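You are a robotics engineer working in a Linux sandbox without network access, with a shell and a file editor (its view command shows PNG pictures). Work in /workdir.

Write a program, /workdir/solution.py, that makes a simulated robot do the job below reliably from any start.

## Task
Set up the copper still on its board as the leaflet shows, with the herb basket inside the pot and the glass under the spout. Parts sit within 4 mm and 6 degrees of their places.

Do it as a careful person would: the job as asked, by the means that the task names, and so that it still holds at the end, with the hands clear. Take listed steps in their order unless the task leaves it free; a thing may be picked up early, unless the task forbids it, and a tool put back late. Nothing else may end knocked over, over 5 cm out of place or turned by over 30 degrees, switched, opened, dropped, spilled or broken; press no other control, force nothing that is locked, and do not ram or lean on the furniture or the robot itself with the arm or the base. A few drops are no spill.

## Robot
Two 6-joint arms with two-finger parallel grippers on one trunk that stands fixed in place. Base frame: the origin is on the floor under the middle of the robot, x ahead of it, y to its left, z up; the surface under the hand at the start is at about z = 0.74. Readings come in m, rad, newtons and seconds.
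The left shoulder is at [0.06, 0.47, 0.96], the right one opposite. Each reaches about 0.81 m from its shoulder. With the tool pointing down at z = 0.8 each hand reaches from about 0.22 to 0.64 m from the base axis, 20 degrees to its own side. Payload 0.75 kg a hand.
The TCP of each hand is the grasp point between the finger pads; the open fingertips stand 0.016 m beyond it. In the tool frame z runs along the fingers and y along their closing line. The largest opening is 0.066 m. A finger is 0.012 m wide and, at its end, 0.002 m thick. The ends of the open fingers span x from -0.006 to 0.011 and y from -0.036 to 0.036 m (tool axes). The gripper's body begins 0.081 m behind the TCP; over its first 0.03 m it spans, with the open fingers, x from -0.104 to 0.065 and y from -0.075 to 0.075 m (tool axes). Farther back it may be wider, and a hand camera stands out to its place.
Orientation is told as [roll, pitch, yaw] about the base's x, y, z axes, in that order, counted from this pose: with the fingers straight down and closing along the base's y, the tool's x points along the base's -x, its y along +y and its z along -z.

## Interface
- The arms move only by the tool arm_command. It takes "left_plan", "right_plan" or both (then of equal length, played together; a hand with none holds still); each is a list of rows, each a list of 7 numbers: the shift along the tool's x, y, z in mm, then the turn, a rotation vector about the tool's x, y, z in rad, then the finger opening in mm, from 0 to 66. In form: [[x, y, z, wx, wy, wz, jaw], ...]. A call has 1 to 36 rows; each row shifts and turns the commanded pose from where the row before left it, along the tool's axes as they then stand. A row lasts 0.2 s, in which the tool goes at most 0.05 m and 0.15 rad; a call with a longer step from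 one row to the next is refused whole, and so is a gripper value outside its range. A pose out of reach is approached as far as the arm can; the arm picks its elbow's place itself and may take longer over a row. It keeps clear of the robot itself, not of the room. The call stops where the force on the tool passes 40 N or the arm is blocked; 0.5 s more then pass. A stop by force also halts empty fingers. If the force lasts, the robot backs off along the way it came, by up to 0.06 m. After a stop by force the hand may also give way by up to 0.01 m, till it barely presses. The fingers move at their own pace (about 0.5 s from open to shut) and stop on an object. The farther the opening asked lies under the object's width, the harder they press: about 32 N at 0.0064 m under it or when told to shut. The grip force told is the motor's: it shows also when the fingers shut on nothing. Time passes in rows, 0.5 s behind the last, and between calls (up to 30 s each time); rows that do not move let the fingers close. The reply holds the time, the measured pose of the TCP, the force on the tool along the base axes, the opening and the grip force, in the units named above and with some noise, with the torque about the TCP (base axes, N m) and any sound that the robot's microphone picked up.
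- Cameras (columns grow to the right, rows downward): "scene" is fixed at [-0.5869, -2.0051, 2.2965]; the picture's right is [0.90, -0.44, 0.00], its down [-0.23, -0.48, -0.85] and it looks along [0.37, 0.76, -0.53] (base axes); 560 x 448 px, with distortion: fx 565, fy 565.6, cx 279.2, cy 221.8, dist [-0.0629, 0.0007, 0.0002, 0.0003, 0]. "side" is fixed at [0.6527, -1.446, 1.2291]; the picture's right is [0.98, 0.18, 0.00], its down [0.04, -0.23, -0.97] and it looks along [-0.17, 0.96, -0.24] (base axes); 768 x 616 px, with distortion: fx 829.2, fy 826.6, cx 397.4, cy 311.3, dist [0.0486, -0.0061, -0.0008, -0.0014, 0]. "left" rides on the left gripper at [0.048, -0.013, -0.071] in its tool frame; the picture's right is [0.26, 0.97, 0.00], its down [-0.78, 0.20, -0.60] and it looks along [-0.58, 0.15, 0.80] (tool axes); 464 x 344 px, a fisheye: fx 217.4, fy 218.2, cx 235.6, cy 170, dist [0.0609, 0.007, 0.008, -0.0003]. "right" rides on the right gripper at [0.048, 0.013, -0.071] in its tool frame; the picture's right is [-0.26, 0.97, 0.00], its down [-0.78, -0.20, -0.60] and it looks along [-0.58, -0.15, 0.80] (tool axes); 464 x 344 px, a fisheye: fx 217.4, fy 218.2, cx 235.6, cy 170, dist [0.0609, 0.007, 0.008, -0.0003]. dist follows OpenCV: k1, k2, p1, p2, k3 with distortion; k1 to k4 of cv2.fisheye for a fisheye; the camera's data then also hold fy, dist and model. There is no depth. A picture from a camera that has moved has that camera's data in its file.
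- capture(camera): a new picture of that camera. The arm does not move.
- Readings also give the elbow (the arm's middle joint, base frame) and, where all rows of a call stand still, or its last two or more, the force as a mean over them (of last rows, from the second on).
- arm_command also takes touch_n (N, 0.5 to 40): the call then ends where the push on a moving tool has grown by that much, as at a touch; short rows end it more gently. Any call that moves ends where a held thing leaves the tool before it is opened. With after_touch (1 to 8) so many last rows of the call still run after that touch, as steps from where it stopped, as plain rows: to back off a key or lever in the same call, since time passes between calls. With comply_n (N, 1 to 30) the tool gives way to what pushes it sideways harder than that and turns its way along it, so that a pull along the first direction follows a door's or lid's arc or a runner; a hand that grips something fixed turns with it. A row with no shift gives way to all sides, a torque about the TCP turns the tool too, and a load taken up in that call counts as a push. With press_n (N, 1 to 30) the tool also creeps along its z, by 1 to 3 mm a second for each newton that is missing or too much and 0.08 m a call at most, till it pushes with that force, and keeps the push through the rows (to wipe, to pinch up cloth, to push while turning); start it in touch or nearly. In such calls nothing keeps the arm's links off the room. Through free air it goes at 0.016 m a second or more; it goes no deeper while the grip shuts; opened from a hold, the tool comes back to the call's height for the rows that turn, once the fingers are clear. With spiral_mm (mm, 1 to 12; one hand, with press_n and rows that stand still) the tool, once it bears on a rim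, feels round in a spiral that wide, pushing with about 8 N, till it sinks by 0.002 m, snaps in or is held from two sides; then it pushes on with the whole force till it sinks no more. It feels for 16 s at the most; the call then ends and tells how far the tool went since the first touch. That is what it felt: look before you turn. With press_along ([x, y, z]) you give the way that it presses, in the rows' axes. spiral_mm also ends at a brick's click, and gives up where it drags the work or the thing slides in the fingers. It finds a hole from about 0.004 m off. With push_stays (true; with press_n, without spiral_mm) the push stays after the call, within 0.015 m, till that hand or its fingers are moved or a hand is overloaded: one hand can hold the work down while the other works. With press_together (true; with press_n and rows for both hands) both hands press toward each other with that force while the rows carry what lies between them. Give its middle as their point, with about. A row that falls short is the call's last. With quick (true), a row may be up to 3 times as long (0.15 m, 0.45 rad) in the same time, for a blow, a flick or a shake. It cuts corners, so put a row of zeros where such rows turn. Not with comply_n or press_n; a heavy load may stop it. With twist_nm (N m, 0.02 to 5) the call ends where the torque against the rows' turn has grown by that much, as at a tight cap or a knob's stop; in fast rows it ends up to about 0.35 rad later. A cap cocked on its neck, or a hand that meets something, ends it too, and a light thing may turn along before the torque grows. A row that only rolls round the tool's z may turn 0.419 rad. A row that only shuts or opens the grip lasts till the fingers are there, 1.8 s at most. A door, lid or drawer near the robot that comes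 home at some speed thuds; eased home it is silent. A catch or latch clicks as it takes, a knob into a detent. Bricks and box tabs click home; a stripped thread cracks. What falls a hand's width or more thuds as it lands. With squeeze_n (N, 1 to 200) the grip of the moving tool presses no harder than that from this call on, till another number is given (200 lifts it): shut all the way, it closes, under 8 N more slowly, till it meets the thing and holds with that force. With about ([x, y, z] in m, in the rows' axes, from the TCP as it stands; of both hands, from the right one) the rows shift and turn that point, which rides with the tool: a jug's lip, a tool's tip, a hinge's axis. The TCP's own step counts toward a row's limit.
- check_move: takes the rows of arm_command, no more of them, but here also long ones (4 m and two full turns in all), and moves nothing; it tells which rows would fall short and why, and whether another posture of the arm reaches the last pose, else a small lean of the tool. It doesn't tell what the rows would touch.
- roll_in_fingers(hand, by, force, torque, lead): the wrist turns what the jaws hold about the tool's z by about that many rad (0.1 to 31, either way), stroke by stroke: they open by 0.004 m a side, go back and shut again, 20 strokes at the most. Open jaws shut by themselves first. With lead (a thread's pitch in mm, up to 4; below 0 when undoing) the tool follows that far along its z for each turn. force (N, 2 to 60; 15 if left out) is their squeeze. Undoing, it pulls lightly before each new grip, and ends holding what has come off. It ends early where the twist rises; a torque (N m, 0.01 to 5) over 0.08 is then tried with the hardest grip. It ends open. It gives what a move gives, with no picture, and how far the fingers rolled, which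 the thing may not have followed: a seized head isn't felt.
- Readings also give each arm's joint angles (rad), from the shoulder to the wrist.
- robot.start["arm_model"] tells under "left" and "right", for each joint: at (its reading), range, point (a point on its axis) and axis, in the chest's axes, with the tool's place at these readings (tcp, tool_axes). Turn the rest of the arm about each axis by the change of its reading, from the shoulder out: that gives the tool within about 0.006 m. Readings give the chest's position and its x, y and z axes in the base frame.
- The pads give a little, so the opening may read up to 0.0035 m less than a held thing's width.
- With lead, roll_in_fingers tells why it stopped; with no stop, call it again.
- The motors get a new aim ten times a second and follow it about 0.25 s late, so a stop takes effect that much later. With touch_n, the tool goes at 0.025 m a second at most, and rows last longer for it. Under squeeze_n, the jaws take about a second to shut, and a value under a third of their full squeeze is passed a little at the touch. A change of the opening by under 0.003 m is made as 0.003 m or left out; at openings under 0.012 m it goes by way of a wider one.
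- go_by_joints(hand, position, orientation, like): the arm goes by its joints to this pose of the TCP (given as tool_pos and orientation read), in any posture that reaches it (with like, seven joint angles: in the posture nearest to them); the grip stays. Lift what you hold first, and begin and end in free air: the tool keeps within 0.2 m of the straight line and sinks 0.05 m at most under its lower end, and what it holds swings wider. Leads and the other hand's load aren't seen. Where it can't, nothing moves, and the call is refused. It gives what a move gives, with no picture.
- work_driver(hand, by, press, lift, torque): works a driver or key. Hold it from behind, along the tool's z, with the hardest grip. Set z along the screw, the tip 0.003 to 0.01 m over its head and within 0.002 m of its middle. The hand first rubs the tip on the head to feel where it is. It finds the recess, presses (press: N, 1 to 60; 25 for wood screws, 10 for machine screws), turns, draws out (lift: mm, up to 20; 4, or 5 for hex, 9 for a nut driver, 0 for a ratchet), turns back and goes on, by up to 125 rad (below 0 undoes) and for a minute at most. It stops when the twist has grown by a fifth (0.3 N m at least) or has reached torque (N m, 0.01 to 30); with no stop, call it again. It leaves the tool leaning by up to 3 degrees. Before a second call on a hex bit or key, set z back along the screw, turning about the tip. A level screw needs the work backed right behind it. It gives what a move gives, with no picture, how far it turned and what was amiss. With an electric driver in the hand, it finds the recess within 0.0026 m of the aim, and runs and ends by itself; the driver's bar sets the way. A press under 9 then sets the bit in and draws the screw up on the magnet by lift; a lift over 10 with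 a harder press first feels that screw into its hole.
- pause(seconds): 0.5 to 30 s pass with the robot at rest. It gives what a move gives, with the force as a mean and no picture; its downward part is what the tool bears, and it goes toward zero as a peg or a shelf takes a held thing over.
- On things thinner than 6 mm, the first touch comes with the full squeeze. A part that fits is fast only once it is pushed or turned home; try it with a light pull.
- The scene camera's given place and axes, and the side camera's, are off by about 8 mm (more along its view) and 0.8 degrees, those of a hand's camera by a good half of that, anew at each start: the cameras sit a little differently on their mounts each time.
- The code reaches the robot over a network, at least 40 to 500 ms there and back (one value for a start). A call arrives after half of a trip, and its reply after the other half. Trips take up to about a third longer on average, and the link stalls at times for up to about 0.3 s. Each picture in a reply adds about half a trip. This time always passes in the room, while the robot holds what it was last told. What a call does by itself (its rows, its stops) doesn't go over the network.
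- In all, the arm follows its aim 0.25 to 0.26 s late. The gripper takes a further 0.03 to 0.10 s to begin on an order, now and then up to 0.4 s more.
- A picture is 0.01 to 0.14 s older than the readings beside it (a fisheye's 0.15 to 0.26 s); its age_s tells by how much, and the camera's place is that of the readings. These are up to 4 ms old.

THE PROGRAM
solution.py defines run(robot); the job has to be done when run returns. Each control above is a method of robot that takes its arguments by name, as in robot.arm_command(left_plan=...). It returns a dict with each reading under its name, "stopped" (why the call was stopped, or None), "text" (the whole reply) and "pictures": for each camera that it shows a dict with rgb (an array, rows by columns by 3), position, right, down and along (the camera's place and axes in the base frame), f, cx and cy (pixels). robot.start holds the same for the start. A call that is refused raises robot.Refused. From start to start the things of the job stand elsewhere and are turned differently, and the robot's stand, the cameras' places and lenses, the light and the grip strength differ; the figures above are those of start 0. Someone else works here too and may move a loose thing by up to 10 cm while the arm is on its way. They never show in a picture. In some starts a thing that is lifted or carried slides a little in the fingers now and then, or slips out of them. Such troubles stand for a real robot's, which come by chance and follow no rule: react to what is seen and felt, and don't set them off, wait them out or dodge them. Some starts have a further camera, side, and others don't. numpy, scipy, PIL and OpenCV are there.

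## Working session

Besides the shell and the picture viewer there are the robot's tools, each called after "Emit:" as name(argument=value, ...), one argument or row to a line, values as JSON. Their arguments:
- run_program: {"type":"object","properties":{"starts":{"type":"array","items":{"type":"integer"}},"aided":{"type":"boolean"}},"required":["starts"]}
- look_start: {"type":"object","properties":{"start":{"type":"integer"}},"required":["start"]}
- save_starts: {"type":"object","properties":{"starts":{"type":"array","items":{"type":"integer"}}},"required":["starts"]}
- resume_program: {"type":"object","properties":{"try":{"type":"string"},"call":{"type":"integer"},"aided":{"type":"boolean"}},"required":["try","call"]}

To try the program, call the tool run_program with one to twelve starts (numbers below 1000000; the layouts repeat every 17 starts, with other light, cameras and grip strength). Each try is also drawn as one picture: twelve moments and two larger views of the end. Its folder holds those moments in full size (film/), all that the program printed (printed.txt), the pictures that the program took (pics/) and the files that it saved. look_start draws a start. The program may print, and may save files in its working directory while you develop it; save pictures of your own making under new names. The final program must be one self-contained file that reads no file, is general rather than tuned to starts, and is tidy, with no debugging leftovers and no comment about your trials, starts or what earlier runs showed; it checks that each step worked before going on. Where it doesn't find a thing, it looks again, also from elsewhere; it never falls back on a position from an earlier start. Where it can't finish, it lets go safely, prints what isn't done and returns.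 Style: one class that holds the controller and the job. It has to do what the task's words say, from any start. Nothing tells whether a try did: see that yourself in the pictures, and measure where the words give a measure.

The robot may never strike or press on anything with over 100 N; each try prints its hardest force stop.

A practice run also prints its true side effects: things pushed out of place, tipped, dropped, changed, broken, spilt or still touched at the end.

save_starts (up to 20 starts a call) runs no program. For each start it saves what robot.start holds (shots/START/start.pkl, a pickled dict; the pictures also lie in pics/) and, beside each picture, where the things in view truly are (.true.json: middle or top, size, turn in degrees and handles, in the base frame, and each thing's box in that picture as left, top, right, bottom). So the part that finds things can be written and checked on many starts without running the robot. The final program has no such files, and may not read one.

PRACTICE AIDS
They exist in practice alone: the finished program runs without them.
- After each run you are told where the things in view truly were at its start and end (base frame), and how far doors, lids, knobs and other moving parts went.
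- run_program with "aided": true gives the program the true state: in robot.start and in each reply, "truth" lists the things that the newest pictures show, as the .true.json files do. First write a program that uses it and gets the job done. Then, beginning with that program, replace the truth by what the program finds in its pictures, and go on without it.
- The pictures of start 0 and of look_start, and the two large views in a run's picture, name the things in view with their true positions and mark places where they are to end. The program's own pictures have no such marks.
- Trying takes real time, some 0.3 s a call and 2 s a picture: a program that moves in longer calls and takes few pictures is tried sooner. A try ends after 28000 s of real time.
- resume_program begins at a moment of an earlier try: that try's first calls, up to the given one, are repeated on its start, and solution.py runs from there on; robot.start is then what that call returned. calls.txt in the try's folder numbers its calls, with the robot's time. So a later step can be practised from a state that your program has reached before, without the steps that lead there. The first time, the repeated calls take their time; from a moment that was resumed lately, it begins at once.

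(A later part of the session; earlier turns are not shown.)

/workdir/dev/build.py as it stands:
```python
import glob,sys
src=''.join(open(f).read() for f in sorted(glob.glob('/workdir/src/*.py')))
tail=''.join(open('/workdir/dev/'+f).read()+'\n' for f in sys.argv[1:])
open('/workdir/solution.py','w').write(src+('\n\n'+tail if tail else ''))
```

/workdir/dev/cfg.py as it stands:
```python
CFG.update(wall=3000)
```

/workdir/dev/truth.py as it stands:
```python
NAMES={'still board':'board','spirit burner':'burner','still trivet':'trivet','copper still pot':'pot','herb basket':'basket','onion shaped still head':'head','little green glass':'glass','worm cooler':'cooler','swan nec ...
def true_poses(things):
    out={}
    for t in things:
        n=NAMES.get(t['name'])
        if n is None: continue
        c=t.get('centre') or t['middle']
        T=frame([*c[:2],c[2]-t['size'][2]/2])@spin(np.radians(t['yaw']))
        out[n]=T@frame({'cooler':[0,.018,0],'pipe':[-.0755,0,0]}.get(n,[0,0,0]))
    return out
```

```bash
cd /workdir; cat src/6c_move.py; sed -n 215,240p src/6e_job.py
```

```text
    # ------------------------------------------------------------ moving

    def postures(self, hand, tools):
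        """The true joint angles for true tool frames."""
        return joints_for(hand, inverse(self.arm_base(hand)) @ tools)

    def strains(self, hand, tools, spare=0.0):
        return strain(self.postures(hand, tools) - self.arm_errors(hand)[1], spare)

    def reading_for(self, hand, tool):
        """The joint readings at which the tool is truly at a frame."""
        _, zero, _, _, flange, wander, _ = self.arm_errors(hand)
        true = joints = self.postures(hand, tool @ inverse(nudge(flange + wander)))
        for _ in range(2):
            joints = true - self.joint_slack(hand, joints)[0]
        return joints - zero

    def aim_for(self, hand, joints, way):
        """The commanded frame that brings the joints to these readings, each going its way (-1, 0 or 1)."""
        chain = linkage(hand, joints)
        middle, band = servo_lag(weight_torques(hand, chain), self.load_torques(hand, chain))
        rising, falling = self.lag[hand]
        aim = joints + middle + way * band + ((1 + way) * rising + (1 - way) * falling) / 2
        return linkage(hand, np.clip(aim, JOINT_LOW + 0.002, JOINT_HIGH - 0.002)).tool

    def note(self, reply):
        self.reading = reply
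        for hand in HANDS:
            self.moved_to(hand, self.read_joints(hand))
            self.width[hand] = reply[hand + "_grip_width"]

    def send(self, hand, aims, **options):
        """Plays commanded frames as rows; tells why the arm did not go all the way, or None."""
        frames = [self.command[hand]]
        for aim in aims:
            frames += between(frames[-1], aim, 0.048, 0.145)
        for first in range(0, len(frames) - 1, 36):
            batch = frames[first:first + 37]
            rows = [[*(gap(a, b) / [MM, MM, MM, 1, 1, 1]).tolist(), float(self.jaw[hand] / MM)]
                    for a, b in zip(batch, batch[1:])]
            self.note(self.robot.arm_command(**{hand + "_plan": rows}, **options))
            self.command[hand] = batch[-1]
            why = self.reading["stopped"] or "out of reach" in self.reading["text"] and "out of reach"
            if why:
                self.take_control()
                return why
        return None

    def drive(self, hand, stages, pace=1.0, learn=True):
        """Moves through stages of true tool frames, easing in and out of each, and comes to rest at the last.

        The joints' friction alone can set off a stop by force; if nothing presses then, the rest is done slower.
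        """
        aims, joints = [], self.joints[hand]
        for stage in stages:
            path = np.array([joints] + [self.reading_for(hand, tool) for tool in stage])
            tools = [linkage(hand, q).tool for q in path]
            steps = [np.linalg.norm(gap(a, b).reshape(2, 3), axis=1) / [0.034, 0.12] for a, b in zip(tools, tools[1:])]
            length = np.r_[0, np.cumsum(np.max(steps, 1) + 1e-9)]
            t = np.linspace(0, 1, int(1.5 * length[-1] / pace) + 2)
            rows = np.transpose([np.interp(length[-1] * t * t * (3 - 2 * t), length, column) for column in path.T])
            ways = np.sign(np.diff(rows, axis=0)) * (np.ptp(rows, axis=0) > 0.0006)
            aims += [self.aim_for(hand, q, way) for q, way in zip(rows[1:], ways)]
            joints = rows[-1]
        why = self.send(hand, aims + [aims[-1]] * 2 + [self.aim_for(hand, joints, 0)])
        if why and "force" in why and pace > 0.25 and np.linalg.norm(self.reading[hand + "_force"]) < FRICTION:
            _, i, j = min((np.linalg.norm(self.reading_for(hand, tool) - self.joints[hand]), i, j)
                          for i, stage in enumerate(stages) for j, tool in enumerate(stage))
            return self.drive(hand, [stages[i][j:], *stages[i + 1:]], pace / 2, learn)
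        if why:
            raise Stopped(hand, why)
        if learn:
            miss = np.clip(joints - self.joints[hand], -0.03, 0.03)
            self.lag[hand] += 0.7 * miss * np.array([ways[-1] > 0, ways[-1] < 0])
            self.lag[hand] = np.clip(self.lag[hand], -MOST_LAG, MOST_LAG)

    def glide(self, hand, tool, pace=0.5, learn=True):
        """Moves the tool on a straight line."""
        self.drive(hand, [between(self.tool(hand), tool, 0.008, 0.05)], pace, learn)

    def settle(self, hand, tool, tolerance, pace=0.5):
        """Glides to a frame, and makes up for what the soft joints fell short of it."""
        for _ in range(4):
            self.glide(hand, tool, pace)
            if np.linalg.norm(gap(self.tool(hand), tool) * [1, 1, 1, 0.05, 0.05, 0.05]) < tolerance:
                break

    def unsteadiness(self, hand):
        """By what factor a stretched arm comes to rest less exactly than a bent one."""
        return np.clip(0.9 / max(self.joints[hand][2] - CROOK, 0.1), 1, 1.6) ** 2

    def set_jaw(self, hand, opening, **options):
        self.jaw[hand] = float(np.clip(opening, 0, OPEN))
        self.send(hand, [self.command[hand]] * 3, **options)

    def take_control(self):
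        """Sets the commanded frames to known ones. Rows only change them, and a stop of one arm resets both."""
        for hand in HANDS:
            aim = self.command[hand] = self.aim_for(hand, self.joints[hand], 0)
            with suppress(self.robot.Refused):
                self.note(self.robot.go_by_joints(
                    hand=hand, position=aim[:3, 3].tolist(), like=np.insert(self.joints[hand], 2, 0).tolist(),
                    orientation=Rotation.from_matrix(aim[:3, :3] @ FINGERS_DOWN).as_euler("xyz").tolist()))

    # ------------------------------------------------------------ routes

    def clouds(self, without=()):
        """Points on all parts that stand on the table."""
        return np.concatenate([[UP * TABLE], self.unsafe] + [
            apply(self.pose(name), SHAPES[name].cloud) for name in self.anchor
            if name not in without and name not in self.held_by])

    def scene(self, hand, without=()):
        """Points on everything that a hand has to keep clear of."""
        other, load = OTHER[hand], self.load_of(OTHER[hand])
        scene = np.r_[self.clouds(without), arm_cloud(other, self.tool(other), self.width[other])]
        return scene if load is None or load in without else np.r_[scene, apply(self.pose(load), SHAPES[load].cloud)]

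    def sweep(self, hand, start, goal, tipping):
        """Tool frames on the way by the joints, or None. A load is tipped at most so much more than the ends ask."""
        first, last = self.postures(hand, np.array([start, goal]))
        base, tools = self.arm_base(hand), []
        for t in np.linspace(0, 1, int(np.abs((last - first) * [1, 1, 1, 0.5, 0.5, 0.4]).max() / 0.03) + 2)[1:]:
            tool = base @ linkage(hand, first + t * (last - first)).tool
            up = tool[:3, :3] @ unit((1 - t) * start[2, :3] + t * goal[2, :3])
            excess = np.arccos(np.clip(up[2], -1, 1)) - tipping
            if excess > 0:
                righted = rotation(unit(np.cross(up, UP)) * excess) @ tool[:3, :3]
                tool = frame(apply(tool, -UP * WRIST), righted) @ frame(UP * WRIST)
            tools.append(tool)
        steps = np.abs(np.diff(np.r_[[first], self.postures(hand, np.array(tools))], axis=0))
        easy = np.isfinite(self.strains(hand, np.array(tools), -0.1))
        cramped = easy.argmax()  # the way may lead out of a cramped posture, but not into one
        return tools if easy[max(cramped, 2):].all() and steps[cramped:].max() < 0.25 and steps.max() < 0.5 else None

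    def escapes(self, hand, tool):
        """Frames above a tool frame and drawn back from it."""
        inward = unit((SHOULDER[hand] - apply(tool, -UP * WRIST)) * [1, 1, 0])
        shifts = [(0.04, 0), (0.09, 0), (0.16, 0), (0.05, 0.04), (0.11, 0.06), (0.19, 0.08), (0.27, 0.13), (0.02, 0.1),
                  (0.1, 0.17)]
        tools = np.array([frame(UP * up + inward * back) @ tool for up, back in shifts] + [backed(tool, 0.07)])
        return list(tools[np.isfinite(self.strains(hand, tools))])

    def route(self, hand, goal, margin=0.02, tipping=np.pi):
        """Stages from here to a goal, over a few frames whose sweeps are free, or None.

        The way is the shortest one, or with a load one that stays low and off the table's edge.
        """
        start, scene, name = self.tool(hand), self.scene(hand), self.load_of(hand)
        load = name and (SHAPES[name], self.own_pose(name))
        nodes = [start, goal, *self.escapes(hand, start), *self.escapes(hand, goal)] + [PARK[hand]] * (not name)
        width = max(self.width[hand], self.jaw[hand])
        ends = [(end, room(hand, end, width, scene, load)) for end in (start, goal)]

        def is_free(tool):
            needed = min(clear - 1.5 * MM + 0.2 * np.linalg.norm(gap(end, tool) * [1, 1, 1, 0.1, 0.1, 0.1])
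                         for end, clear in ends)
            return room(hand, tool, width, scene, load) >= min(margin, needed)

        joints = self.postures(hand, np.array(nodes))
        lengths = np.linalg.norm((joints[:, None] - joints) * [1, 1, 1, 0.3, 0.3, 0.2], axis=-1) + 0.08
        if load:
            risks = np.array([fall_cost(name, node @ load[1]) for node in nodes])
            lengths *= 1 + risks[:, None] + risks
        for i, node in enumerate(nodes[2:], 2):
            if not is_free(node):
                lengths[i], lengths[:, i] = np.inf, np.inf
        sweeps = {}
        while True:
            before = dijkstra(lengths, indices=0, return_predecessors=True)[1]
            if before[1] < 0:
                return None
            legs = [(before[1], 1)]
            while legs[0][0] != 0:
                legs.insert(0, (before[legs[0][0]], legs[0][0]))
            for leg in (leg for leg in legs if leg not in sweeps):
                tools = self.sweep(hand, nodes[leg[0]], nodes[leg[1]], tipping)
                if tools is None or not all(is_free(tool) for tool in tools[1::4] + tools):
                    lengths[leg] = np.inf
                    break
                sweeps[leg] = tools
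            else:
                return [sweeps[leg] for leg in legs]

    def travel(self, hand, goal):
        """Takes the widest free way to a goal, slower where it is narrow, and keeps a load level if it can."""
        name = self.load_of(hand)
        limit = MOST_TIPPING.get(name, np.pi) if self.dead_ends[name] < 4 else np.pi
        for tipping in [t for t in (0, 25 * DEG, np.pi) if t <= limit] if name else [np.pi]:
            for margin, pace in ((0.02, 0.75 if name else 1.0), (0.012, 0.75), (0.007, 0.6), (0.003, 0.4)):
                stages = self.route(hand, goal, margin, tipping)
                if stages:
                    return self.drive(hand, stages, pace)
        self.dead_ends[name] += 1
        raise Failure(f"the {hand} arm finds no free way")

    def park(self, hand):
        """Takes a hand to its side of the table; a load stays as level as it is."""
        goal = PARK[hand]
        if self.load_of(hand):
            axes = frame(axes=self.tool(hand)[:3, :3])
            goals = np.array([frame(goal[:3, 3] + [0.08, 0, 0]) @ spin(angle) @ axes for angle in AZIMUTHS])
            goal = goals[self.strains(hand, goals).argmin()]
        if np.linalg.norm(gap(self.tool(hand), goal)[:3]) > 0.03:
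            self.travel(hand, goal)
        tool = pose @ inverse(self.own_pose(name))
        if not np.isfinite(self.strains(hand, tool, -0.03)):
            raise Failure(f"the {hand} arm does not reach far enough with the {name}")
        for _ in range(4):
            self.glide(hand, tool)
            beside, over = self.offset(name, pose)
            if beside < tolerance and abs(over) < 2.5 * tolerance * self.unsteadiness(hand):
                break
        self.loosen(name, self.play_of(name, 0.1, 0.3))

    def insert(self, hand, name, turn):
        """Lowers a held part into its seat while the other hand's camera watches."""
        part = PARTS[name]
        subjects = [name, part.support] + ["cooler"] * (name == "pipe")
        distances = (0.13,) * (name in ("basket", "thermometer")) + (0.17, 0.21, 0.26, 0.32)

        def above(height):
            return raised(self.seat(name) @ turn, height)

        self.travel(hand, above(part.entry + HOVER) @ inverse(self.own_pose(name)))
        self.check_hold(hand, name)
        mouth = apply(above(part.entry + 0.004), part.leads).mean(0)
        last = above(0) @ inverse(self.own_pose(name))
        ways = [last[:3, 1]] * (name == "thermometer")  # the second look is then along the fingers' closing line
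        drift = np.zeros(3)
        for attempt in range(4):
```

```bash
cd /workdir; ls runs/036_start208; sed -n 415,425p runs/036_start208/calls.txt | cut -c1-400; grep -n "FRICTION" src/*; cat dev/tail_log.py | head -80
```

```text
calls.txt
film
film.png
log.txt
pics
printed.txt
solution.py
st
v
415 881.9 s arm_command
416 886.3 s arm_command
417 886.5 s capture
418 892.5 s arm_command
419 892.7 s capture
420 894.5 s arm_command
421 895.7 s arm_command
422 896.6 s go_by_joints
423 897.5 s go_by_joints
424 898.8 s arm_command
425 900.0 s arm_command
src/6a_belief.py:16:FRICTION = 22  # newtons that the force reading may show with nothing touched
src/6c_move.py:67:        if why and "force" in why and pace > 0.25 and np.linalg.norm(self.reading[hand + "_force"]) < FRICTION:
import pickle,time,os,traceback,resource,faulthandler
from sys import exit
np.set_printoptions(precision=1,suppress=True,linewidth=200)
exec(open('/workdir/dev/truth.py').read())
CFG=dict(resume=None,until=None)
exec(open('/workdir/dev/cfg.py').read())
LOG=open('log.txt','w',buffering=1); T0=time.time(); os.makedirs('v',exist_ok=True); os.makedirs('st',exist_ok=True)
faulthandler.enable(LOG)
class Tap:
    def __init__(s,r): s.r=r; s.start=r.start; s.n=0; s.Refused=r.Refused; s.truth={}; s.fresh={}; s.t=0; s.take(r.start)
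    def take(s,r):
        s.t=r.get('t',s.t)
        if r.get('pictures') and 'truth' in r:
            P=true_poses(r['truth']); s.fresh={NAMES[t['name']]:(t,P[NAMES[t['name']]]) for t in r['truth'] if t['name'] in NAMES}; s.moved(); s.truth.update(s.fresh)
    def moved(s):
        B=getattr(StillBuilder,'me',None)
        for n,(t,P) in s.fresh.items():
            if n in s.truth and B and (n!=getattr(B,'active',None) or not getattr(B,'touched',0)):
                t0,P0=s.truth[n]; d=np.array(t['centre'])-t0['centre']
                if np.linalg.norm(d)>.0015 or abs(t['tilt']-t0['tilt'])>2: say('   MOVED',n,V(d),'yaw',t['yaw']-t0['yaw'],'tilt',t['tilt'])
    def __getattr__(s,k):
        def f(**a):
            r=getattr(s.r,k)(**a); s.n+=1; s.take(r)
            extra=[l for l in r['text'].split('\n') if not l.startswith(('left_','right_','t:','chest','head pan','taken','stops so far')) and 'joints allow' not in l and l.strip()]
            if r.get('stopped') or extra: say('   !!',r.get('stopped'),extra)
            return r
        return f
def say(*a): print(f'{TAP.n} t{TAP.t:.0f}',*a,file=LOG)
def V(x,k=1e3): return '('+' '.join(f'{v*k:.1f}' for v in np.ravel(x))+')'
def wrap(name,before=None,after=None):
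    f=getattr(StillBuilder,name)
    def g(B,*a,**k):
        if before: before(B,*a,**k)
        try: r=f(B,*a,**k)
        except Failure as e: say('  FAIL in',name,repr(e)); raise
        if after: after(B,r,*a,**k)
        return r
    setattr(StillBuilder,name,g)
def tilt_of(T): return np.degrees(np.arccos(-T[2,2]))
def after_look(B,v,hand,names=None):
    n=getattr(B,'active',None); s=f' look {hand[0]} '+' '.join(f"{m[:4]}{'' if f.good else '?'}{f.support*100:.0f}"+(f'/{f.surprise:.0f}' if f.surprise>4.5 else '') for m,f in v.fits.items())
    if n in B.anchor:
        P=B.pose(n)
        if n in B.held_by: s+=f' | grip {V(apply(inverse(B.own_pose(n)),PAD))} w{B.width[B.held_by[n]]*1e3:.1f}'
        if all(m in B.anchor for m in [PARTS[n].support]+['cooler']*(n=='pipe')):
            S=B.seat(n)
            if np.linalg.norm((P-S)[:3,3])<.07: s+=f' | seat {V((P-S)[:3,3])}'+(f' yaw {np.degrees(wrapped(heading(P)-heading(S),PERIOD[n])):.1f}' if n in PERIOD else '')
        s+=f' lean {np.degrees(lean(P)):.1f}'
        if n in TAP.fresh: t,Q=TAP.fresh[n]; s+=f" | true z{Q[2,3]*1e3:.0f} tilt {t['tilt']} d{V((P-Q)[:3,3])}"
    say(s)
    L=dict(v.lens); L['rgb']=cv2.imencode('.png',L['rgb'])[1]
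    pickle.dump(dict(lens=L,hand=hand,camera=v.camera,mount=B.mount(hand),poses={m:B.pose(m) for m in B.anchor},tools={h:B.tool(h) for h in HANDS},width=dict(B.width),joints=v.joints,truth=TAP.fresh,fits={m:(f.support,f.count,f.good,f.pose) for m,f in v.fits.items()},active=n),open(f'v/{TAP.n}.pkl','wb'))
def save(B,tag): pickle.dump(({k:v for k,v in B.__dict__.items() if k not in('robot',)},TAP.n,TAP.truth),open(f'st/{tag}.pkl','wb'))
def before_advance(B,name='review'):
    if getattr(B,'active',None)!=name: B.active=name if name in PARTS else None; B.touched=0; save(B,name); say('=====',name,f'wall {time.time()-T0:.0f}')
    save(B,f'c{TAP.n}')
    if time.time()-T0>CFG.get('wall',2400) or CFG['until']==name: raise SystemExit
def after_drive(B,r,hand,stages,*a,**k):
    e=gap(stages[-1][-1],B.tool(hand)); F=B.reading[hand+'_force']
    if np.linalg.norm(e[:3])>.005 or np.linalg.norm(F)>25 or CFG.get('moves'): say(f'   drive {hand[0]} {len(stages)} err {V(B.tool(hand)[:3,:3]@e[:3])} {np.degrees(np.linalg.norm(e[3:])):.1f}deg F{V(F,1)}')
DR=[]
def before_drive(B,hand,stages,pace=1,learn=True): DR.append(dict(n=TAP.n,hand=hand,q0=B.joints[hand].copy(),want=B.reading_for(hand,stages[-1][-1]),lag=B.lag[hand].copy(),load=B.load_of(hand),own=B.load_of(hand) and B.own_pose(B.load_of(hand)),pace=pace,learn=learn))
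def after_drive2(B,r,hand,*a,**k): DR[-1].update(q1=B.joints[hand].copy(),cmd=B.command[hand],F=B.reading[hand+'_force'])
wrap('drive',before_drive,after_drive2)
wrap('look',after=after_look); wrap('advance',before_advance); wrap('review',before_advance); wrap('drive',after=after_drive)
wrap('pick',lambda B,h,n,i:say('PICK',h,n,f'tilt {tilt_of(B.pose(n)@PARTS[n].frames[i]):.0f} at',V(apply(PARTS[n].frames[i],PAD)),'from',V(B.pose(n)[:3,3],100),'q',V(B.postures(h,B.pose(n)@PARTS[n].frames[i]),1)))
wrap('set_jaw',lambda B,*a,**k:setattr(B,'touched',1),after=lambda B,r,h,o,**k:say(f'  jaw {h[0]} {o*1e3:.0f} -> {B.width[h]*1e3:.1f} F',B.reading[h+'_grip_force']))
wrap('watch',after=lambda B,v,h,t,*a,**k:say(f'  watch az {np.degrees(np.arctan2(v.way[1],v.way[0])):.0f} dip {np.degrees(np.arcsin(-v.way[2])):.0f} d {np.linalg.norm(v.camera[:3,3]-t):.2f}'))
for m in ('insert','lower','set_down','find_again','let_go','survey','recover','inspect','lose','tour','put_away','measure'): wrap(m,lambda B,*a,m=m,**k:say(m.upper(),*[x for x in a if isinstance(x,str)]))
def after_plumb(B,r,n):
    P,S=B.pose(n),B.seat(n); say('PLUMB',f"lean {np.degrees(lean(P)):.1f} off {np.linalg.norm(apply(P-S,DIAL)[:2])*1e3:.1f} true {TAP.truth[n][0]['tilt']} home {B.is_home(n)}")
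wrap('plumb',lambda B,n:say('PRE',f"lean {np.degrees(lean(B.pose(n))):.1f} off {np.linalg.norm(apply(B.pose(n)-B.seat(n),DIAL)[:2])*1e3:.1f}"),after_plumb)
DROPS={}
_send=StillBuilder.send
def send_and_drop(B,hand,aims,**o):
    n=B.load_of(hand)
    if n in DROPS and len(aims)>4:
        if DROPS[n]<=len(aims)-3:
            k=max(DROPS.pop(n),3); why=_send(B,hand,aims[:k])
            if why: return why
```

```bash
cd /workdir; cat src/6a_belief.py; cat src/6d_plan.py
```

```text
# ---------------------------------------------------------------- the job

# Expected errors of an arm: its base, joint zeros, joint sag per N m, joint play, flange,
# a wander that changes with the posture, and the camera's mount.
ARM_ERRORS = block_diag(spread(12, 0.5), np.diag((np.array([1.5, 2.5, 2, 2.5, 3.5, 2.5]) * DEG) ** 2),
                        np.diag((np.array([0.01, 0.4, 0.4, 1.5, 2, 1]) * DEG) ** 2),
                        np.diag((np.array([0.01, 0.01, 0.01, 0.3, 0.3, 0.3]) * DEG) ** 2),
                        spread(1.5, 0.3), spread(0.7, 0.2), spread(5, 0.5))
PICTURE_ERROR = spread(0.15, 0.1)
SEEN = 0.55  # the share of a part's outline that a picture has to bear out
SEEN_BY = {"basket": 0.5}
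UNSURE = 0.42  # under this share, a part is not where it is thought to be
SUSPECT = 0.5
FRICTION = 22  # newtons that the force reading may show with nothing touched
MOST_LAG = 0.05  # radians by which a joint's aim may be learnt to lead it
EASY_TORQUE = 9.1  # N m that a shoulder lifts without trouble
# How far a part may be tipped on its way: some would spill, and the heavy ones would swing in the fingers.
MOST_TIPPING = {"burner": 0, "basket": 0, "pot": 25 * DEG, "cooler": 25 * DEG}
PARK = {hand: frame([0.3, 0.44 * SIDE[hand], 1.1], aimed(-0.15 * SIDE[hand], 0.3)) for hand in HANDS}
# The left hand's places for a first look round: x, y, z, azimuth and tilt. The first ones face the table's middle.
SURVEY = [(0.47, 0.17, 0.99, -85, 25), (0.39, 0.1, 0.99, -45, 22), (0.36, 0.02, 0.99, -10, 28),
          (0.37, 0.2, 0.97, -15, 3), (0.42, 0.27, 0.97, 55, 15), (0.39, 0.42, 0.97, 10, 5), (0.54, 0.2, 0.97, -5, 25),
          (0.57, 0.43, 0.97, 0, 18), (0.56, 0.38, 0.97, -115, 12), (0.38, 0.4, 0.97, -90, 15)]
SURVEY_SHIFT = np.array([-0.015, 0.035, 0.015])
REACH = 0.75  # how far along the table the fingertips get from their shoulder
NEARBY = list(product((-0.075, 0, 0.075), (-0.075, 0, 0.075), [0]))
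EVERYWHERE = list(product(np.arange(0.26, 0.8, 0.075), np.arange(-0.675, 0.7, 0.075), [0]))
MOST_STEPS = 24  # for one part


class Failure(Exception):
    """A step cannot go on as planned."""


class Impasse(Exception):
    """The job cannot be finished."""


class Lost(Failure):
    """A part is not where it was thought to be."""

    def __init__(self, name):
        super().__init__(f"the {name} is not where it was")
        self.name = name


class Stopped(Failure):
    """An arm did not go all the way."""

    def __init__(self, hand, why):
        super().__init__(f"the {hand} arm was stopped: {why}")
        self.hand = hand


class StillBuilder:
    """Controls both arms and builds the still."""

    def __init__(self, robot):
        self.robot = robot
        self.reading = robot.start
        self.slot = {hand: 42 * i + np.arange(42) for i, hand in enumerate(HANDS)}
        self.slot.update({name: 84 + 6 * i + np.arange(6) for i, name in enumerate(SHAPES)})
        self.anchor = {}  # poses of the known parts: in the room, or in the tool frame while held
        self.held_by = {}
        self.clarity = {}
        self.last_seen = {}
        self.unproven = set()  # found by a search, and not borne out by a new picture yet
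        self.mirages = {name: [] for name in SHAPES}
        self.suspicion = dict.fromkeys(SHAPES, 0.0)  # grows while pictures do not bear a part out
        self.searches = dict.fromkeys(SHAPES, 0)
        self.unsafe = np.zeros((0, 3))
        self.done = set()
        self.attempt = None  # the hand and the tool frame that the present step is after
        self.shunned = {hand: [] for hand in HANDS}
        self.dead_ends = Counter()  # how often no way was found with a part in the fingers
        self.easy_torque = dict.fromkeys(HANDS, EASY_TORQUE)
        self.joints = {hand: self.read_joints(hand) for hand in HANDS}
        self.width = {hand: self.reading[hand + "_grip_width"] for hand in HANDS}
        self.jaw = dict.fromkeys(HANDS, OPEN)
        self.command = {hand: self.read_pose(hand) for hand in HANDS}
        self.lag = {hand: np.zeros((2, 6)) for hand in HANDS}
        self.rated_mount = {hand: inverse(self.read_pose(hand)) @ camera_frame(self.reading["pictures"][hand])
                            for hand in HANDS}
        self.gain = {hand: max(1.0, 150 / np.percentile(self.reading["pictures"][hand]["rgb"], 70))
                     for hand in HANDS}  # brightens a dark camera's pictures
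        self.forget()

    # ------------------------------------------------------------ what is known

    def forget(self):
        self.state = np.zeros(84 + 6 * len(SHAPES))
        self.doubt = block_diag(ARM_ERRORS, ARM_ERRORS, np.zeros((6 * len(SHAPES),) * 2))

    def read_pose(self, hand):
        axes = Rotation.from_euler("xyz", self.reading[hand + "_orientation"]).as_matrix() @ FINGERS_DOWN
        return frame(self.reading[hand + "_tool_pos"], axes)

    def read_joints(self, hand):
        return joints_for(hand, self.read_pose(hand))

    def arm_errors(self, hand):
        return self.state[self.slot[hand]].reshape(7, 6)

    def load_of(self, hand):
        return next((name for name, holder in self.held_by.items() if holder == hand), None)

    def load_torques(self, hand, chain):
        name = self.load_of(hand)
        if name is None:
            return np.zeros(6)
        return torques_of(chain, apply(chain.tool @ self.anchor[name], PARTS[name].centre), PARTS[name].mass)

    def joint_slack(self, hand, joints):
        """What the arm's weight adds to its joints, and the two terms that it is made of."""
        _, _, sag, play, *_ = self.arm_errors(hand)
        chain = linkage(hand, joints)
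        torque = weight_torques(hand, chain) + self.load_torques(hand, chain)
        side = np.tanh(torque / 0.04)
        return sag * torque + play * side, torque, side

    def arm_base(self, hand):
        return frame(SHOULDER[hand]) @ nudge(self.arm_errors(hand)[0]) @ frame(-SHOULDER[hand])

    def tool_slopes(self, hand, joints=None):
        """The true tool frame, and its twist for a change of the state."""
        joints = self.joints[hand] if joints is None else joints
        _, zero, _, _, flange, wander, _ = self.arm_errors(hand)
        slack, torque, side = self.joint_slack(hand, joints + zero)
        chain = linkage(hand, joints + zero + slack)
        axes = chain.tool[:3, :3]
        by_joint = np.c_[np.cross(chain.axes, chain.tool[:3, 3] - chain.points) @ axes, chain.axes @ axes].T
        slopes = np.zeros((6, len(self.state)))
        slopes[:, self.slot[hand][:36]] = np.c_[carried(frame(-SHOULDER[hand]) @ chain.tool), by_joint,
                                                by_joint * torque, by_joint * side, np.eye(6), np.eye(6)]
        return self.arm_base(hand) @ chain.tool @ nudge(flange + wander), slopes

    def tool(self, hand, joints=None):
        return self.tool_slopes(hand, joints)[0]

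    def mount(self, hand):
        return self.rated_mount[hand] @ nudge(self.arm_errors(hand)[6])

    def camera_slopes(self, hand):
        tool, slopes = self.tool_slopes(hand)
        slopes = carried(self.mount(hand)) @ slopes
        slopes[:, self.slot[hand][36:]] = np.eye(6)
        return tool @ self.mount(hand), slopes

    def own_pose(self, name):
        return self.anchor[name] @ nudge(self.state[self.slot[name]])

    def part_slopes(self, name):
        pose, slopes = self.own_pose(name), np.zeros((6, len(self.state)))
        if name in self.held_by:
            tool, slopes = self.tool_slopes(self.held_by[name])
            pose, slopes = tool @ pose, carried(pose) @ slopes
        slopes[:, self.slot[name]] = np.eye(6)
        return pose, slopes

    def pose(self, name):
        return self.part_slopes(name)[0]

    def seen_from(self, hand, name):
        """A part's pose in a camera's frame, and its twist for a change of the state."""
        camera, camera_slopes = self.camera_slopes(hand)
        pose, slopes = self.part_slopes(name)
        pose = inverse(camera) @ pose
        return pose, slopes - carried(pose) @ camera_slopes

    def fingers_from(self, hand):
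        pose, slopes = inverse(self.mount(hand)), np.zeros((6, len(self.state)))
        slopes[:, self.slot[hand][36:]] = -carried(pose)
        return pose, slopes

    def believe(self, name, pose, covariance, hand=None):
        """Starts a part's estimate anew, in the room or in a hand."""
        slot = self.slot[name]
        self.anchor[name], self.state[slot], self.suspicion[name] = pose, 0, 0.0
        self.doubt[slot], self.doubt[:, slot] = 0, 0
        self.doubt[np.ix_(slot, slot)] = covariance
        self.held_by.pop(name, None)
        if hand:
            self.held_by[name] = hand

    def loosen(self, name, covariance):
        self.doubt[np.ix_(self.slot[name], self.slot[name])] += covariance

    def moved_to(self, hand, joints):
        """Notes new joint readings; the arm's wander renews with the way it has gone."""
        kept = np.exp(-np.linalg.norm(joints - self.joints[hand]) / 0.6)
        slot = self.slot[hand][30:36]
        self.state[slot] *= kept
        self.doubt[slot] *= kept
        self.doubt[:, slot] *= kept
        self.doubt[np.ix_(slot, slot)] += (1 - kept ** 2) * ARM_ERRORS[30:36, 30:36]
        self.joints[hand] = joints

    def absorb(self, fit, predict, error=PICTURE_ERROR):
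        """Iterated Kalman update with a fit; `predict` gives the fitted pose and its slopes from the state."""
        before = self.state.copy()
        for _ in range(3 if fit.doubt > 5 else 1):
            pose, slopes = predict()
            shared = self.doubt @ slopes.T
            gain = shared @ np.linalg.inv(np.eye(6) + fit.information @ (slopes @ shared + error))
            miss = gap(pose, fit.pose) + slopes @ (self.state - before)
            self.state = before + gain @ (fit.information @ miss + fit.pull)
        self.doubt = self.doubt - gain @ fit.information @ shared.T
        self.doubt = (self.doubt + self.doubt.T) / 2

    def screens(self, hand, without=()):
        """Everything that may hide a part from a hand's camera, in that camera's frame."""
        back = inverse(self.camera_slopes(hand)[0])
        other = OTHER[hand]
        return ([(SHAPES[name], back @ self.pose(name), 0.3 * MM) for name in self.anchor if name not in without]
                + [(model, back @ pose, 2 * MM) for model, pose in hand_pieces(self.tool(other), self.width[other])])

    def study_fingers(self, hand, view):
        pose, slopes = self.fingers_from(hand)
        fit = fit_shape(view, finger_edges(self.width[hand]), pose, slopes @ self.doubt @ slopes.T + PICTURE_ERROR)
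        if fit and fit.support > SEEN:
            self.absorb(fit, lambda: self.fingers_from(hand))

    def study(self, hand, view, names=None):
        """Fits the known parts to a picture, the largest first, and tells for each that is in view how it went."""
        def apparent_size(name):
            middle = apply(self.seen_from(hand, name)[0], middle_of(name))
            return np.linalg.norm(SHAPES[name].high - SHAPES[name].low) / np.linalg.norm(middle)

        sizes = {name: apparent_size(name) for name in self.anchor if names is None or name in names}
        fits = {}
        for name in sorted((name for name in sizes if sizes[name] > 0.16), key=lambda name: -sizes[name]):
            pose, slopes = self.seen_from(hand, name)
            if in_view(view, apply(pose, SHAPES[name].cloud)).mean() < 0.08:
                continue
            error = PICTURE_ERROR + (dial_error(pose) if name == "thermometer" else 0)
            fit = fit_shape(view, SHAPES[name], pose, slopes @ self.doubt @ slopes.T + error,
                            self.screens(hand, [name]))
            if fit and fit.count >= 20:
                fit.good = fit.support > SEEN_BY.get(name, SEEN) - 0.05 * (fit.doubt < 3) and fit.surprise < 9
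                if fit.good:
                    self.absorb(fit, lambda: self.seen_from(hand, name), error)
                fits[name] = fit
        return fits

    def picture(self, hand):
        """Takes a picture; the view keeps the posture in which it was taken."""
        picture = self.robot.capture(camera=hand)["pictures"][hand]
        self.moved_to(hand, joints_for(hand, camera_frame(picture) @ inverse(self.rated_mount[hand])))
        view = make_view(picture, self.gain[hand])
        view.hand, view.joints = hand, dict(self.joints)
        return view

    def look(self, hand, names=None):
        view = self.picture(hand)
        mask_fingers(view, self.mount(hand), self.width[hand])
        view.fits = self.study(hand, view, names)
        view.camera = self.camera_slopes(hand)[0]
        self.unproven -= {name for name, fit in view.fits.items() if fit.good}
        if any(fit.support > 0.7 for fit in view.fits.values()):
            for name, fit in view.fits.items():
                weight = 2 if name == "board" and fit.count > 100 else min(fit.count / 50, 1)
                self.suspicion[name] = max(self.suspicion[name] + weight * (0.45 - fit.support), 0)
        if "cooler" in self.held_by and "cooler" in view.fits:
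            self.follow_spout(view)
        return view

    def suspects(self):
        return [name for name in self.anchor if self.suspicion[name] > SUSPECT and name not in self.held_by]

    # ------------------------------------------------------------ planning

    def has_seat(self, name):
        return PARTS[name].support in self.anchor and (name != "pipe" or "cooler" in self.anchor)

    def seat(self, name):
        """Where a part belongs, by the places of the parts that bear it."""
        part = PARTS[name]
        support = self.pose(part.support)
        if name != "pipe":
            return frame(apply(support, part.seat + UP * part.entry) - UP * part.entry) @ spin(heading(support))
        top, inlet = (apply(self.pose(below), UP * SHAPES[below].high[2]) for below in ("head", "cooler"))
        span = inlet - top
        height = top[2] - SHAPES["head"].high[2] + part.seat[2]
        return frame([*(top + 0.3 * span)[:2], height]) @ spin(np.arctan2(span[1], span[0])) @ frame(
            [-0.3 * PIPE_SPAN * MM, 0, 0])

    def is_near_seat(self, name):
        return self.has_seat(name) and np.linalg.norm(self.pose(name)[:3, 3] - self.seat(name)[:3, 3]) < 0.03

    def bearing_costs(self, hand, name, tools):
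        """How awkward it is to bear a part at tool frames; far out, the shoulder can hardly lift it."""
        overload = shoulder_torques(hand, tools, PARTS[name].mass) - self.easy_torque[hand]
        return self.strains(hand, tools) + 4 * np.maximum(overload, 0) ** 2

    def reach_costs(self, hand, name, tools, lift):
        return (self.bearing_costs(hand, name, tools) + 0.4 * self.strains(hand, raised(tools, lift), -0.04)
                + 0.2 * self.strains(hand, backed(tools), -0.04))

    def hold_costs(self, hand, name, holds, pose, lift, scene):
        """Adds to the costs of holds on a part what it takes to reach it at a pose, to lift it, and to back off."""
        frames, openings, costs = holds
        tools = pose @ frames
        costs = costs + self.reach_costs(hand, name, tools, lift)
        for failed in self.shunned[hand]:
            costs += 1.5 * np.exp(-((tools - failed) ** 2 * [3, 3, 3, 300]).sum((1, 2)))
        scene = scene[(np.linalg.norm(scene - pose[:3, 3], axis=1) < 0.36) | (scene[:, 2] > 0.9)]
        for i in np.flatnonzero(np.isfinite(costs)):
            clear = np.inf
            for tool in (tools[i], backed(tools[i], 0.02), backed(tools[i]), raised(tools[i], lift)):
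                if clear > GRAZE:
                    clear = min(clear, room(hand, tool, openings[i], scene))
            costs[i] += 2.5 * max(1 - clear / 0.016, 0) ** 2 + 2 * (clear < 2 * MM) + 8 * (clear <= 0)
            if clear <= GRAZE:
                costs[i] = np.inf
        return costs

    def seat_costs(self, hand, name, holds, scene):
        """For each hold, what it takes to seat a part with it, and how the part is tipped for that."""
        costs = []
        for tip in PARTS[name].tips:
            if not costs or costs[0].min() > 3:
                costs.append(7 * lean(tip) + self.hold_costs(hand, name, holds, self.seat(name) @ tip,
                                                             PARTS[name].entry + HOVER, scene))
        return np.min(costs, 0), np.array(PARTS[name].tips)[np.argmin(costs, 0)]

    def present_holds(self, name):
        """The hold that a hand has on a part, for each turn that leaves the part as it is."""
        frames = np.array([turn @ inverse(self.own_pose(name)) for turn in same_turns(name)])
        return frames, np.full(len(frames), self.width[self.held_by[name]] + LEAST_RELEASE), np.zeros(len(frames))

    def release_opening(self, hand):
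        """How wide the fingers may open where they are."""
        scene = self.scene(hand, [self.load_of(hand)])
        openings = np.minimum(self.width[hand] + np.array([0.014, 0.011, 0.008, LEAST_RELEASE]), OPEN)
        rooms = [min(hand_room(self.tool(hand), wide, scene), 2.5 * MM) for wide in openings]
        return openings[np.argmax(rooms)]

    def is_toppled(self, name):
        return lean(self.pose(name)) > 35 * DEG

    def stopovers(self, name, scene):
        """Poses at which a part can change hands: on the free table if it stands safely, or in the air."""
        turns = [spin(angle) for angle in turns_of(name, 15 * DEG)] if name in PERIOD else [np.eye(4)]
        poses, unsteady = [], name in ("pipe", "thermometer")
        if not unsteady:
            spots = free_spots(name, scene)
            poses = [frame(spot) @ turn for spot in spots[::len(spots) * len(turns) // 1200 + 1] for turn in turns]
        if self.is_toppled(name):
            turns += [spin(way) @ frame(axes=rotation([0, tilt * DEG, 0]))
                      for way in AZIMUTHS[::6] for tilt in (45, 90)]
        if unsteady or self.is_toppled(name):
            tree = cKDTree(scene)
            middles = product((0.33, 0.42, 0.51, 0.58), (-0.22, -0.11, 0, 0.11, 0.22), (0.88, 0.95, 1.03))
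            aloft = [frame(middle) @ turn @ frame(-middle_of(name)) for middle in middles for turn in turns]
            poses += [pose for pose in aloft if tree.query(apply(pose, SHAPES[name].cloud[::9]))[0].min() > 0.06]
        return poses

    def handover_cost(self, name, pose, giver, holds, giving, taking):
        """The best pair of holds that keeps two hands apart: its cost and the giver's hold."""
        part, taker = PARTS[name], OTHER[giver]
        best = np.inf, 0
        for i in np.argsort(giving)[:40]:
            if giving[i] + taking.min() >= best[0]:
                break
            arm = arm_cloud(giver, pose @ holds[0][i], holds[1][i], 1)
            for j in np.argsort(taking)[:80]:
                if giving[i] + taking[j] >= best[0]:
                    break
                clear = min(hand_room(backed(pose @ part.frames[j], back), part.opening[j], arm) for back in (0, 0.03))
                if clear > 4 * MM:
                    best = min(best, (giving[i] + taking[j] + 1.5 * max(1 - clear / 0.014, 0) ** 2, i))
        return best

    def best_way(self, name, holds):
        """Chooses a hand and one of its holds, and the stopover that the part needs on its way, if any."""
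        scene, seat = self.clouds([name]), self.seat(name)
        best = SimpleNamespace(cost=np.inf)
        for hand in holds:
            costs, tips = self.seat_costs(hand, name, holds[hand], scene)
            hold = costs.argmin()
            if costs[hold] < best.cost:
                best = SimpleNamespace(cost=costs[hold], hand=hand, hold=hold, tip=tips[hold], stopover=None)
        if best.cost < STOPOVER_COST + 0.3:
            return best
        part, onward = graspable(name), {}
        for hand in HANDS:
            placing = self.seat_costs(hand, name, (part.frames, part.width + LEAST_RELEASE, part.cost), scene)[0]
            if self.is_toppled(name):  # once it is in a common grasp, it may stop over again
                placing = np.minimum(placing, np.where(part.cost < RESCUE, part.cost + 2 * STOPOVER_COST, np.inf))
            onward[hand] = part.frames, part.opening, best_of_kind(name, placing)

        def least(hand, frames, _, costs, pose):
            usable = np.isfinite(costs)
            return (costs[usable] + self.bearing_costs(hand, name, pose @ frames[usable])).min(initial=np.inf)

        ranked = []
        for pose in self.stopovers(name, scene):
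            aloft = pose[2, 3] > TABLE + 0.02
            second = {hand: least(hand, *onward[hand], pose) for hand in HANDS}
            for giver in holds:
                taker = OTHER[giver] if aloft else min(HANDS, key=second.get)
                near = 0.1 * np.linalg.norm(pose[:3, 3] - seat[:3, 3]) + 0.2 * lean(pose)
                cost = least(giver, *holds[giver], pose) + second[taker] + near + fall_cost(name, pose)
                ranked.append((cost, len(ranked), pose, giver, taker))
        for rank, (cost, _, pose, giver, taker) in enumerate(sorted(ranked)[:40]):
            if cost + STOPOVER_COST >= best.cost or rank >= 8 and np.isfinite(best.cost):
                break
            giving = self.hold_costs(giver, name, holds[giver], pose, HOVER, scene)
            taking = self.hold_costs(taker, name, onward[taker], pose, HOVER, scene)
            cost, hold = giving.min() + taking.min(), giving.argmin()
            if pose[2, 3] > TABLE + 0.02:
                cost, hold = self.handover_cost(name, pose, giver, holds[giver], giving, taking)
            cost += STOPOVER_COST + fall_cost(name, pose)
            if cost < best.cost:
                best = SimpleNamespace(cost=cost, hand=giver, hold=hold, tip=np.eye(4), stopover=pose)
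        if not np.isfinite(best.cost):
            raise Failure(f"no hand can bring the {name} to its place")
        return best

    def best_grasp(self, name):
        """The hand and the grasp with which to take a part, from the table or from the other hand."""
        part, pose, giver = graspable(name), self.pose(name), self.held_by.get(name)
        scene = self.clouds([name])
        if giver:
            scene = np.r_[scene, arm_cloud(giver, self.tool(giver), self.width[giver] + LEAST_RELEASE, 1)]
        holds, lift = (part.frames, part.opening, part.cost), 0 if giver else self.lift_for(name)
        taking = {hand: self.hold_costs(hand, name, holds, pose, lift, scene) for hand in HANDS if hand != giver}
        way = self.best_way(name, {hand: (part.frames, part.width + LEAST_RELEASE, best_of_kind(name, costs))
                                   for hand, costs in taking.items()})
        return way.hand, name, np.where(part.kind == part.kind[way.hold], taking[way.hand], np.inf).argmin()

    def lift_for(self, name):
        """How far a part has to rise to come free of what it stands in."""
        return HOVER + (PARTS[name].entry if self.is_near_seat(name) or name == "pipe" else 0)

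    def watch(self, hand, target, subjects, earlier=(), keep_clear=(), distances=(0.17, 0.21, 0.26, 0.32), dip=0.5):
        """Brings a camera to where it sees parts round a target well, across the earlier lines of sight, and looks."""
        self.jaw[hand] = OPEN
        tools, ways, distance = viewpoints(self.mount(hand), target, np.array(distances))
        travel = np.linalg.norm((self.postures(hand, tools) - self.joints[hand]) * [1, 1, 1, 0.3, 0.3, 0.3], axis=1)
        costs = self.strains(hand, tools, 0.05) + 6 * distance + 1.5 * (np.arcsin(-ways[:, 2]) - dip) ** 2
        costs += 0.15 * travel
        for way in earlier:
            costs += 2 * (unit(ways[:, :2]) @ unit(way[:2])) ** 2 + 2 * np.exp(10 * (ways @ way - 1))
        if not subjects:  # a search needs the whole picture round the target
            costs -= 8 * (ways * (tools @ self.mount(hand))[:, :3, 2]).sum(1)
        other = OTHER[hand]
        scene = np.concatenate([self.scene(hand)] + [arm_cloud(other, tool, OPEN) for tool in keep_clear])
        marks = {}
        for name in subjects:
            cloud = apply(self.pose(name), SHAPES[name].cloud)
            marks[name] = cloud[np.argsort(np.linalg.norm(cloud - target, axis=1))[:240:10]]
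        if subjects[:1] == ["cooler"]:
            marks["spout"] = apply(self.pose("cooler"), SPOUT_BACK)
            costs += (ways @ self.pose("cooler")[:3, 0]) ** 2
        screens = [(name, SHAPES[name], inverse(self.pose(name))) for name in self.anchor] + [
            (None, model, inverse(pose)) for model, pose in hand_pieces(self.tool(other), self.width[other])]

        def hidden(name, tool):
            eye = (tool @ self.mount(hand))[:3, 3]
            fingers = [(None, model, inverse(pose)) for model, pose in hand_pieces(tool, OPEN)[1:]]
            return np.any([blocked(model, apply(back, eye), apply(back, marks[name]))
                           for screen, model, back in screens + fingers
                           if screen not in subjects or name == "spout"], 0).mean()

        choices, waiting = [], list(np.argsort(costs)[:np.isfinite(costs).sum()][:500])
        for margin in [0.02] * 4 + [0.012] * 6:
            while waiting and len(choices) < 40 and costs[waiting[0]] < min(choices, default=[np.inf])[0]:
                i = waiting.pop(0)
                if room(hand, tools[i], OPEN, scene) > 0.024:
                    choices.append((costs[i] + 4 * max((hidden(name, tools[i]) for name in marks), default=0), i))
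            if not choices:
                break
            choices.sort()
            i = choices.pop(0)[1]
            stages = self.route(hand, tools[i], margin)
            with suppress(Failure):
                if stages:
                    self.drive(hand, stages, 1.0 if margin > 0.015 else 0.75)
                    view = self.look(hand)
                    view.way = ways[i]
                    return view
        raise Failure(f"the {hand} camera finds no place to look from")
```

```bash
cd /workdir; export OMP_NUM_THREADS=1 OPENBLAS_NUM_THREADS=1; python dev/build.py; cp solution.py dev/solution_037.py; cp -r src src_037; wc solution.py; python -m pyflakes solution.py 2>&1 | head; grep -n "print(\|open(\|pickle\|import " solution.py; awk 'length>120' solution.py | wc -l; sed -n 1,40p solution.py; cat dev/ends.py; tail -5 dev/ends.txt
```

```text
  2450  15411 127902 solution.py
python3.13: No module named pyflakes
7:from collections import Counter
8:from contextlib import suppress
9:from itertools import product
10:from types import SimpleNamespace
12:import cv2
13:import numpy as np
14:from scipy.interpolate import CubicSpline
15:from scipy.linalg import block_diag
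16:from scipy.sparse.csgraph import dijkstra
17:from scipy.spatial import ConvexHull, cKDTree
18:from scipy.spatial.transform import Rotation
2423:                print(f"Trouble with the {name or 'last look'}: {failure}")
2437:        print("Not in place: " + ", ".join(undone) if undone else "The still is set up.")
2445:            print(f"Giving up: {reason}")
0
"""Sets up the copper still on its board, in the order of the leaflet.

The hand cameras are matched against outline models of the parts. One Kalman
filter holds the errors of both arms and the poses of all parts. One hand
carries a part while the other hand's camera watches it go into its seat.
"""
from collections import Counter
from contextlib import suppress
from itertools import product
from types import SimpleNamespace

import cv2
import numpy as np
from scipy.interpolate import CubicSpline
from scipy.linalg import block_diag
from scipy.sparse.csgraph import dijkstra
from scipy.spatial import ConvexHull, cKDTree
from scipy.spatial.transform import Rotation

MM = 1e-3
DEG = np.pi / 180
UP = np.array([0.0, 0.0, 1.0])
TABLE = 0.74


# ---------------------------------------------------------------- frames

def unit(v):
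    return v / (np.linalg.norm(v, axis=-1, keepdims=True) + 1e-12)


def skew(v):
    return np.array([[0, -v[2], v[1]], [v[2], 0, -v[0]], [-v[1], v[0], 0]])


def rotation(v):
    return cv2.Rodrigues(np.array(v, float))[0]


def frame(position=(0, 0, 0), axes=np.eye(3)):
import numpy as np
P=(-78.2,18.1); at=dict(burner=P,trivet=P,pot=P,basket=P,head=P,glass=(81.9,-55.3),cooler=(81.9,.5),pipe=(-2.7,18.1),thermo=P)
for l in open('ends.txt'):
    G=[list(map(float,g.split())) for g in l.split('|')]; s,x,y,a=G[0]; out=''
    for (n,p),g in zip(at.items(),G[1:]):
        e=abs(complex(g[0]-x,g[1]-y)*1e3*np.exp(-1j*np.radians(a))-complex(*p)); per=120 if n=='trivet' else 360
        out+=f' {n} {e:.1f}'+(f'/{abs((g[2]-a+per/2)%per-per/2):.0f}°' if len(g)>2 else '')
    print(int(s),out)
211 0.551 0.07 2 | 0.472 0.085 | 0.473 0.085 2 | 0.473 0.085 | 0.474 0.084 | 0.473 0.085 | 0.635 0.018 | 0.632 0.073 -2 | 0.548 0.088 2 | 0.473 0.086
212 0.44 -0.009 178 | 0.517 -0.03 | 0.517 -0.031 -62 | 0.517 -0.031 | 0.516 -0.03 | 0.517 -0.031 | 0.36 0.049 | 0.357 -0.006 180 | 0.442 -0.027 177 | 0.518 -0.031
213 0.559 -0.046 -113 | 0.605 0.019 | 0.607 0.02 127 | 0.608 0.02 | 0.608 0.02 | 0.607 0.02 | 0.477 -0.101 | 0.529 -0.122 -113 | 0.579 -0.05 -113 | 0.607 0.02
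214 0.454 -0.006 85 | 0.43 -0.083 | 0.429 -0.083 -35 | 0.43 -0.084 | 0.429 -0.085 | 0.43 -0.084 | 0.516 0.071 | 0.461 0.075 86 | 0.436 -0.008 86 | 0.43 -0.083
215 0.426 -0.076 2 | 0.348 -0.061 | 0.348 -0.062 2 | 0.348 -0.062 | 0.349 -0.063 | 0.349 -0.063 | 0.51 -0.128 | 0.508 -0.072 1 | 0.424 -0.058 3 | 0.348 -0.061
```

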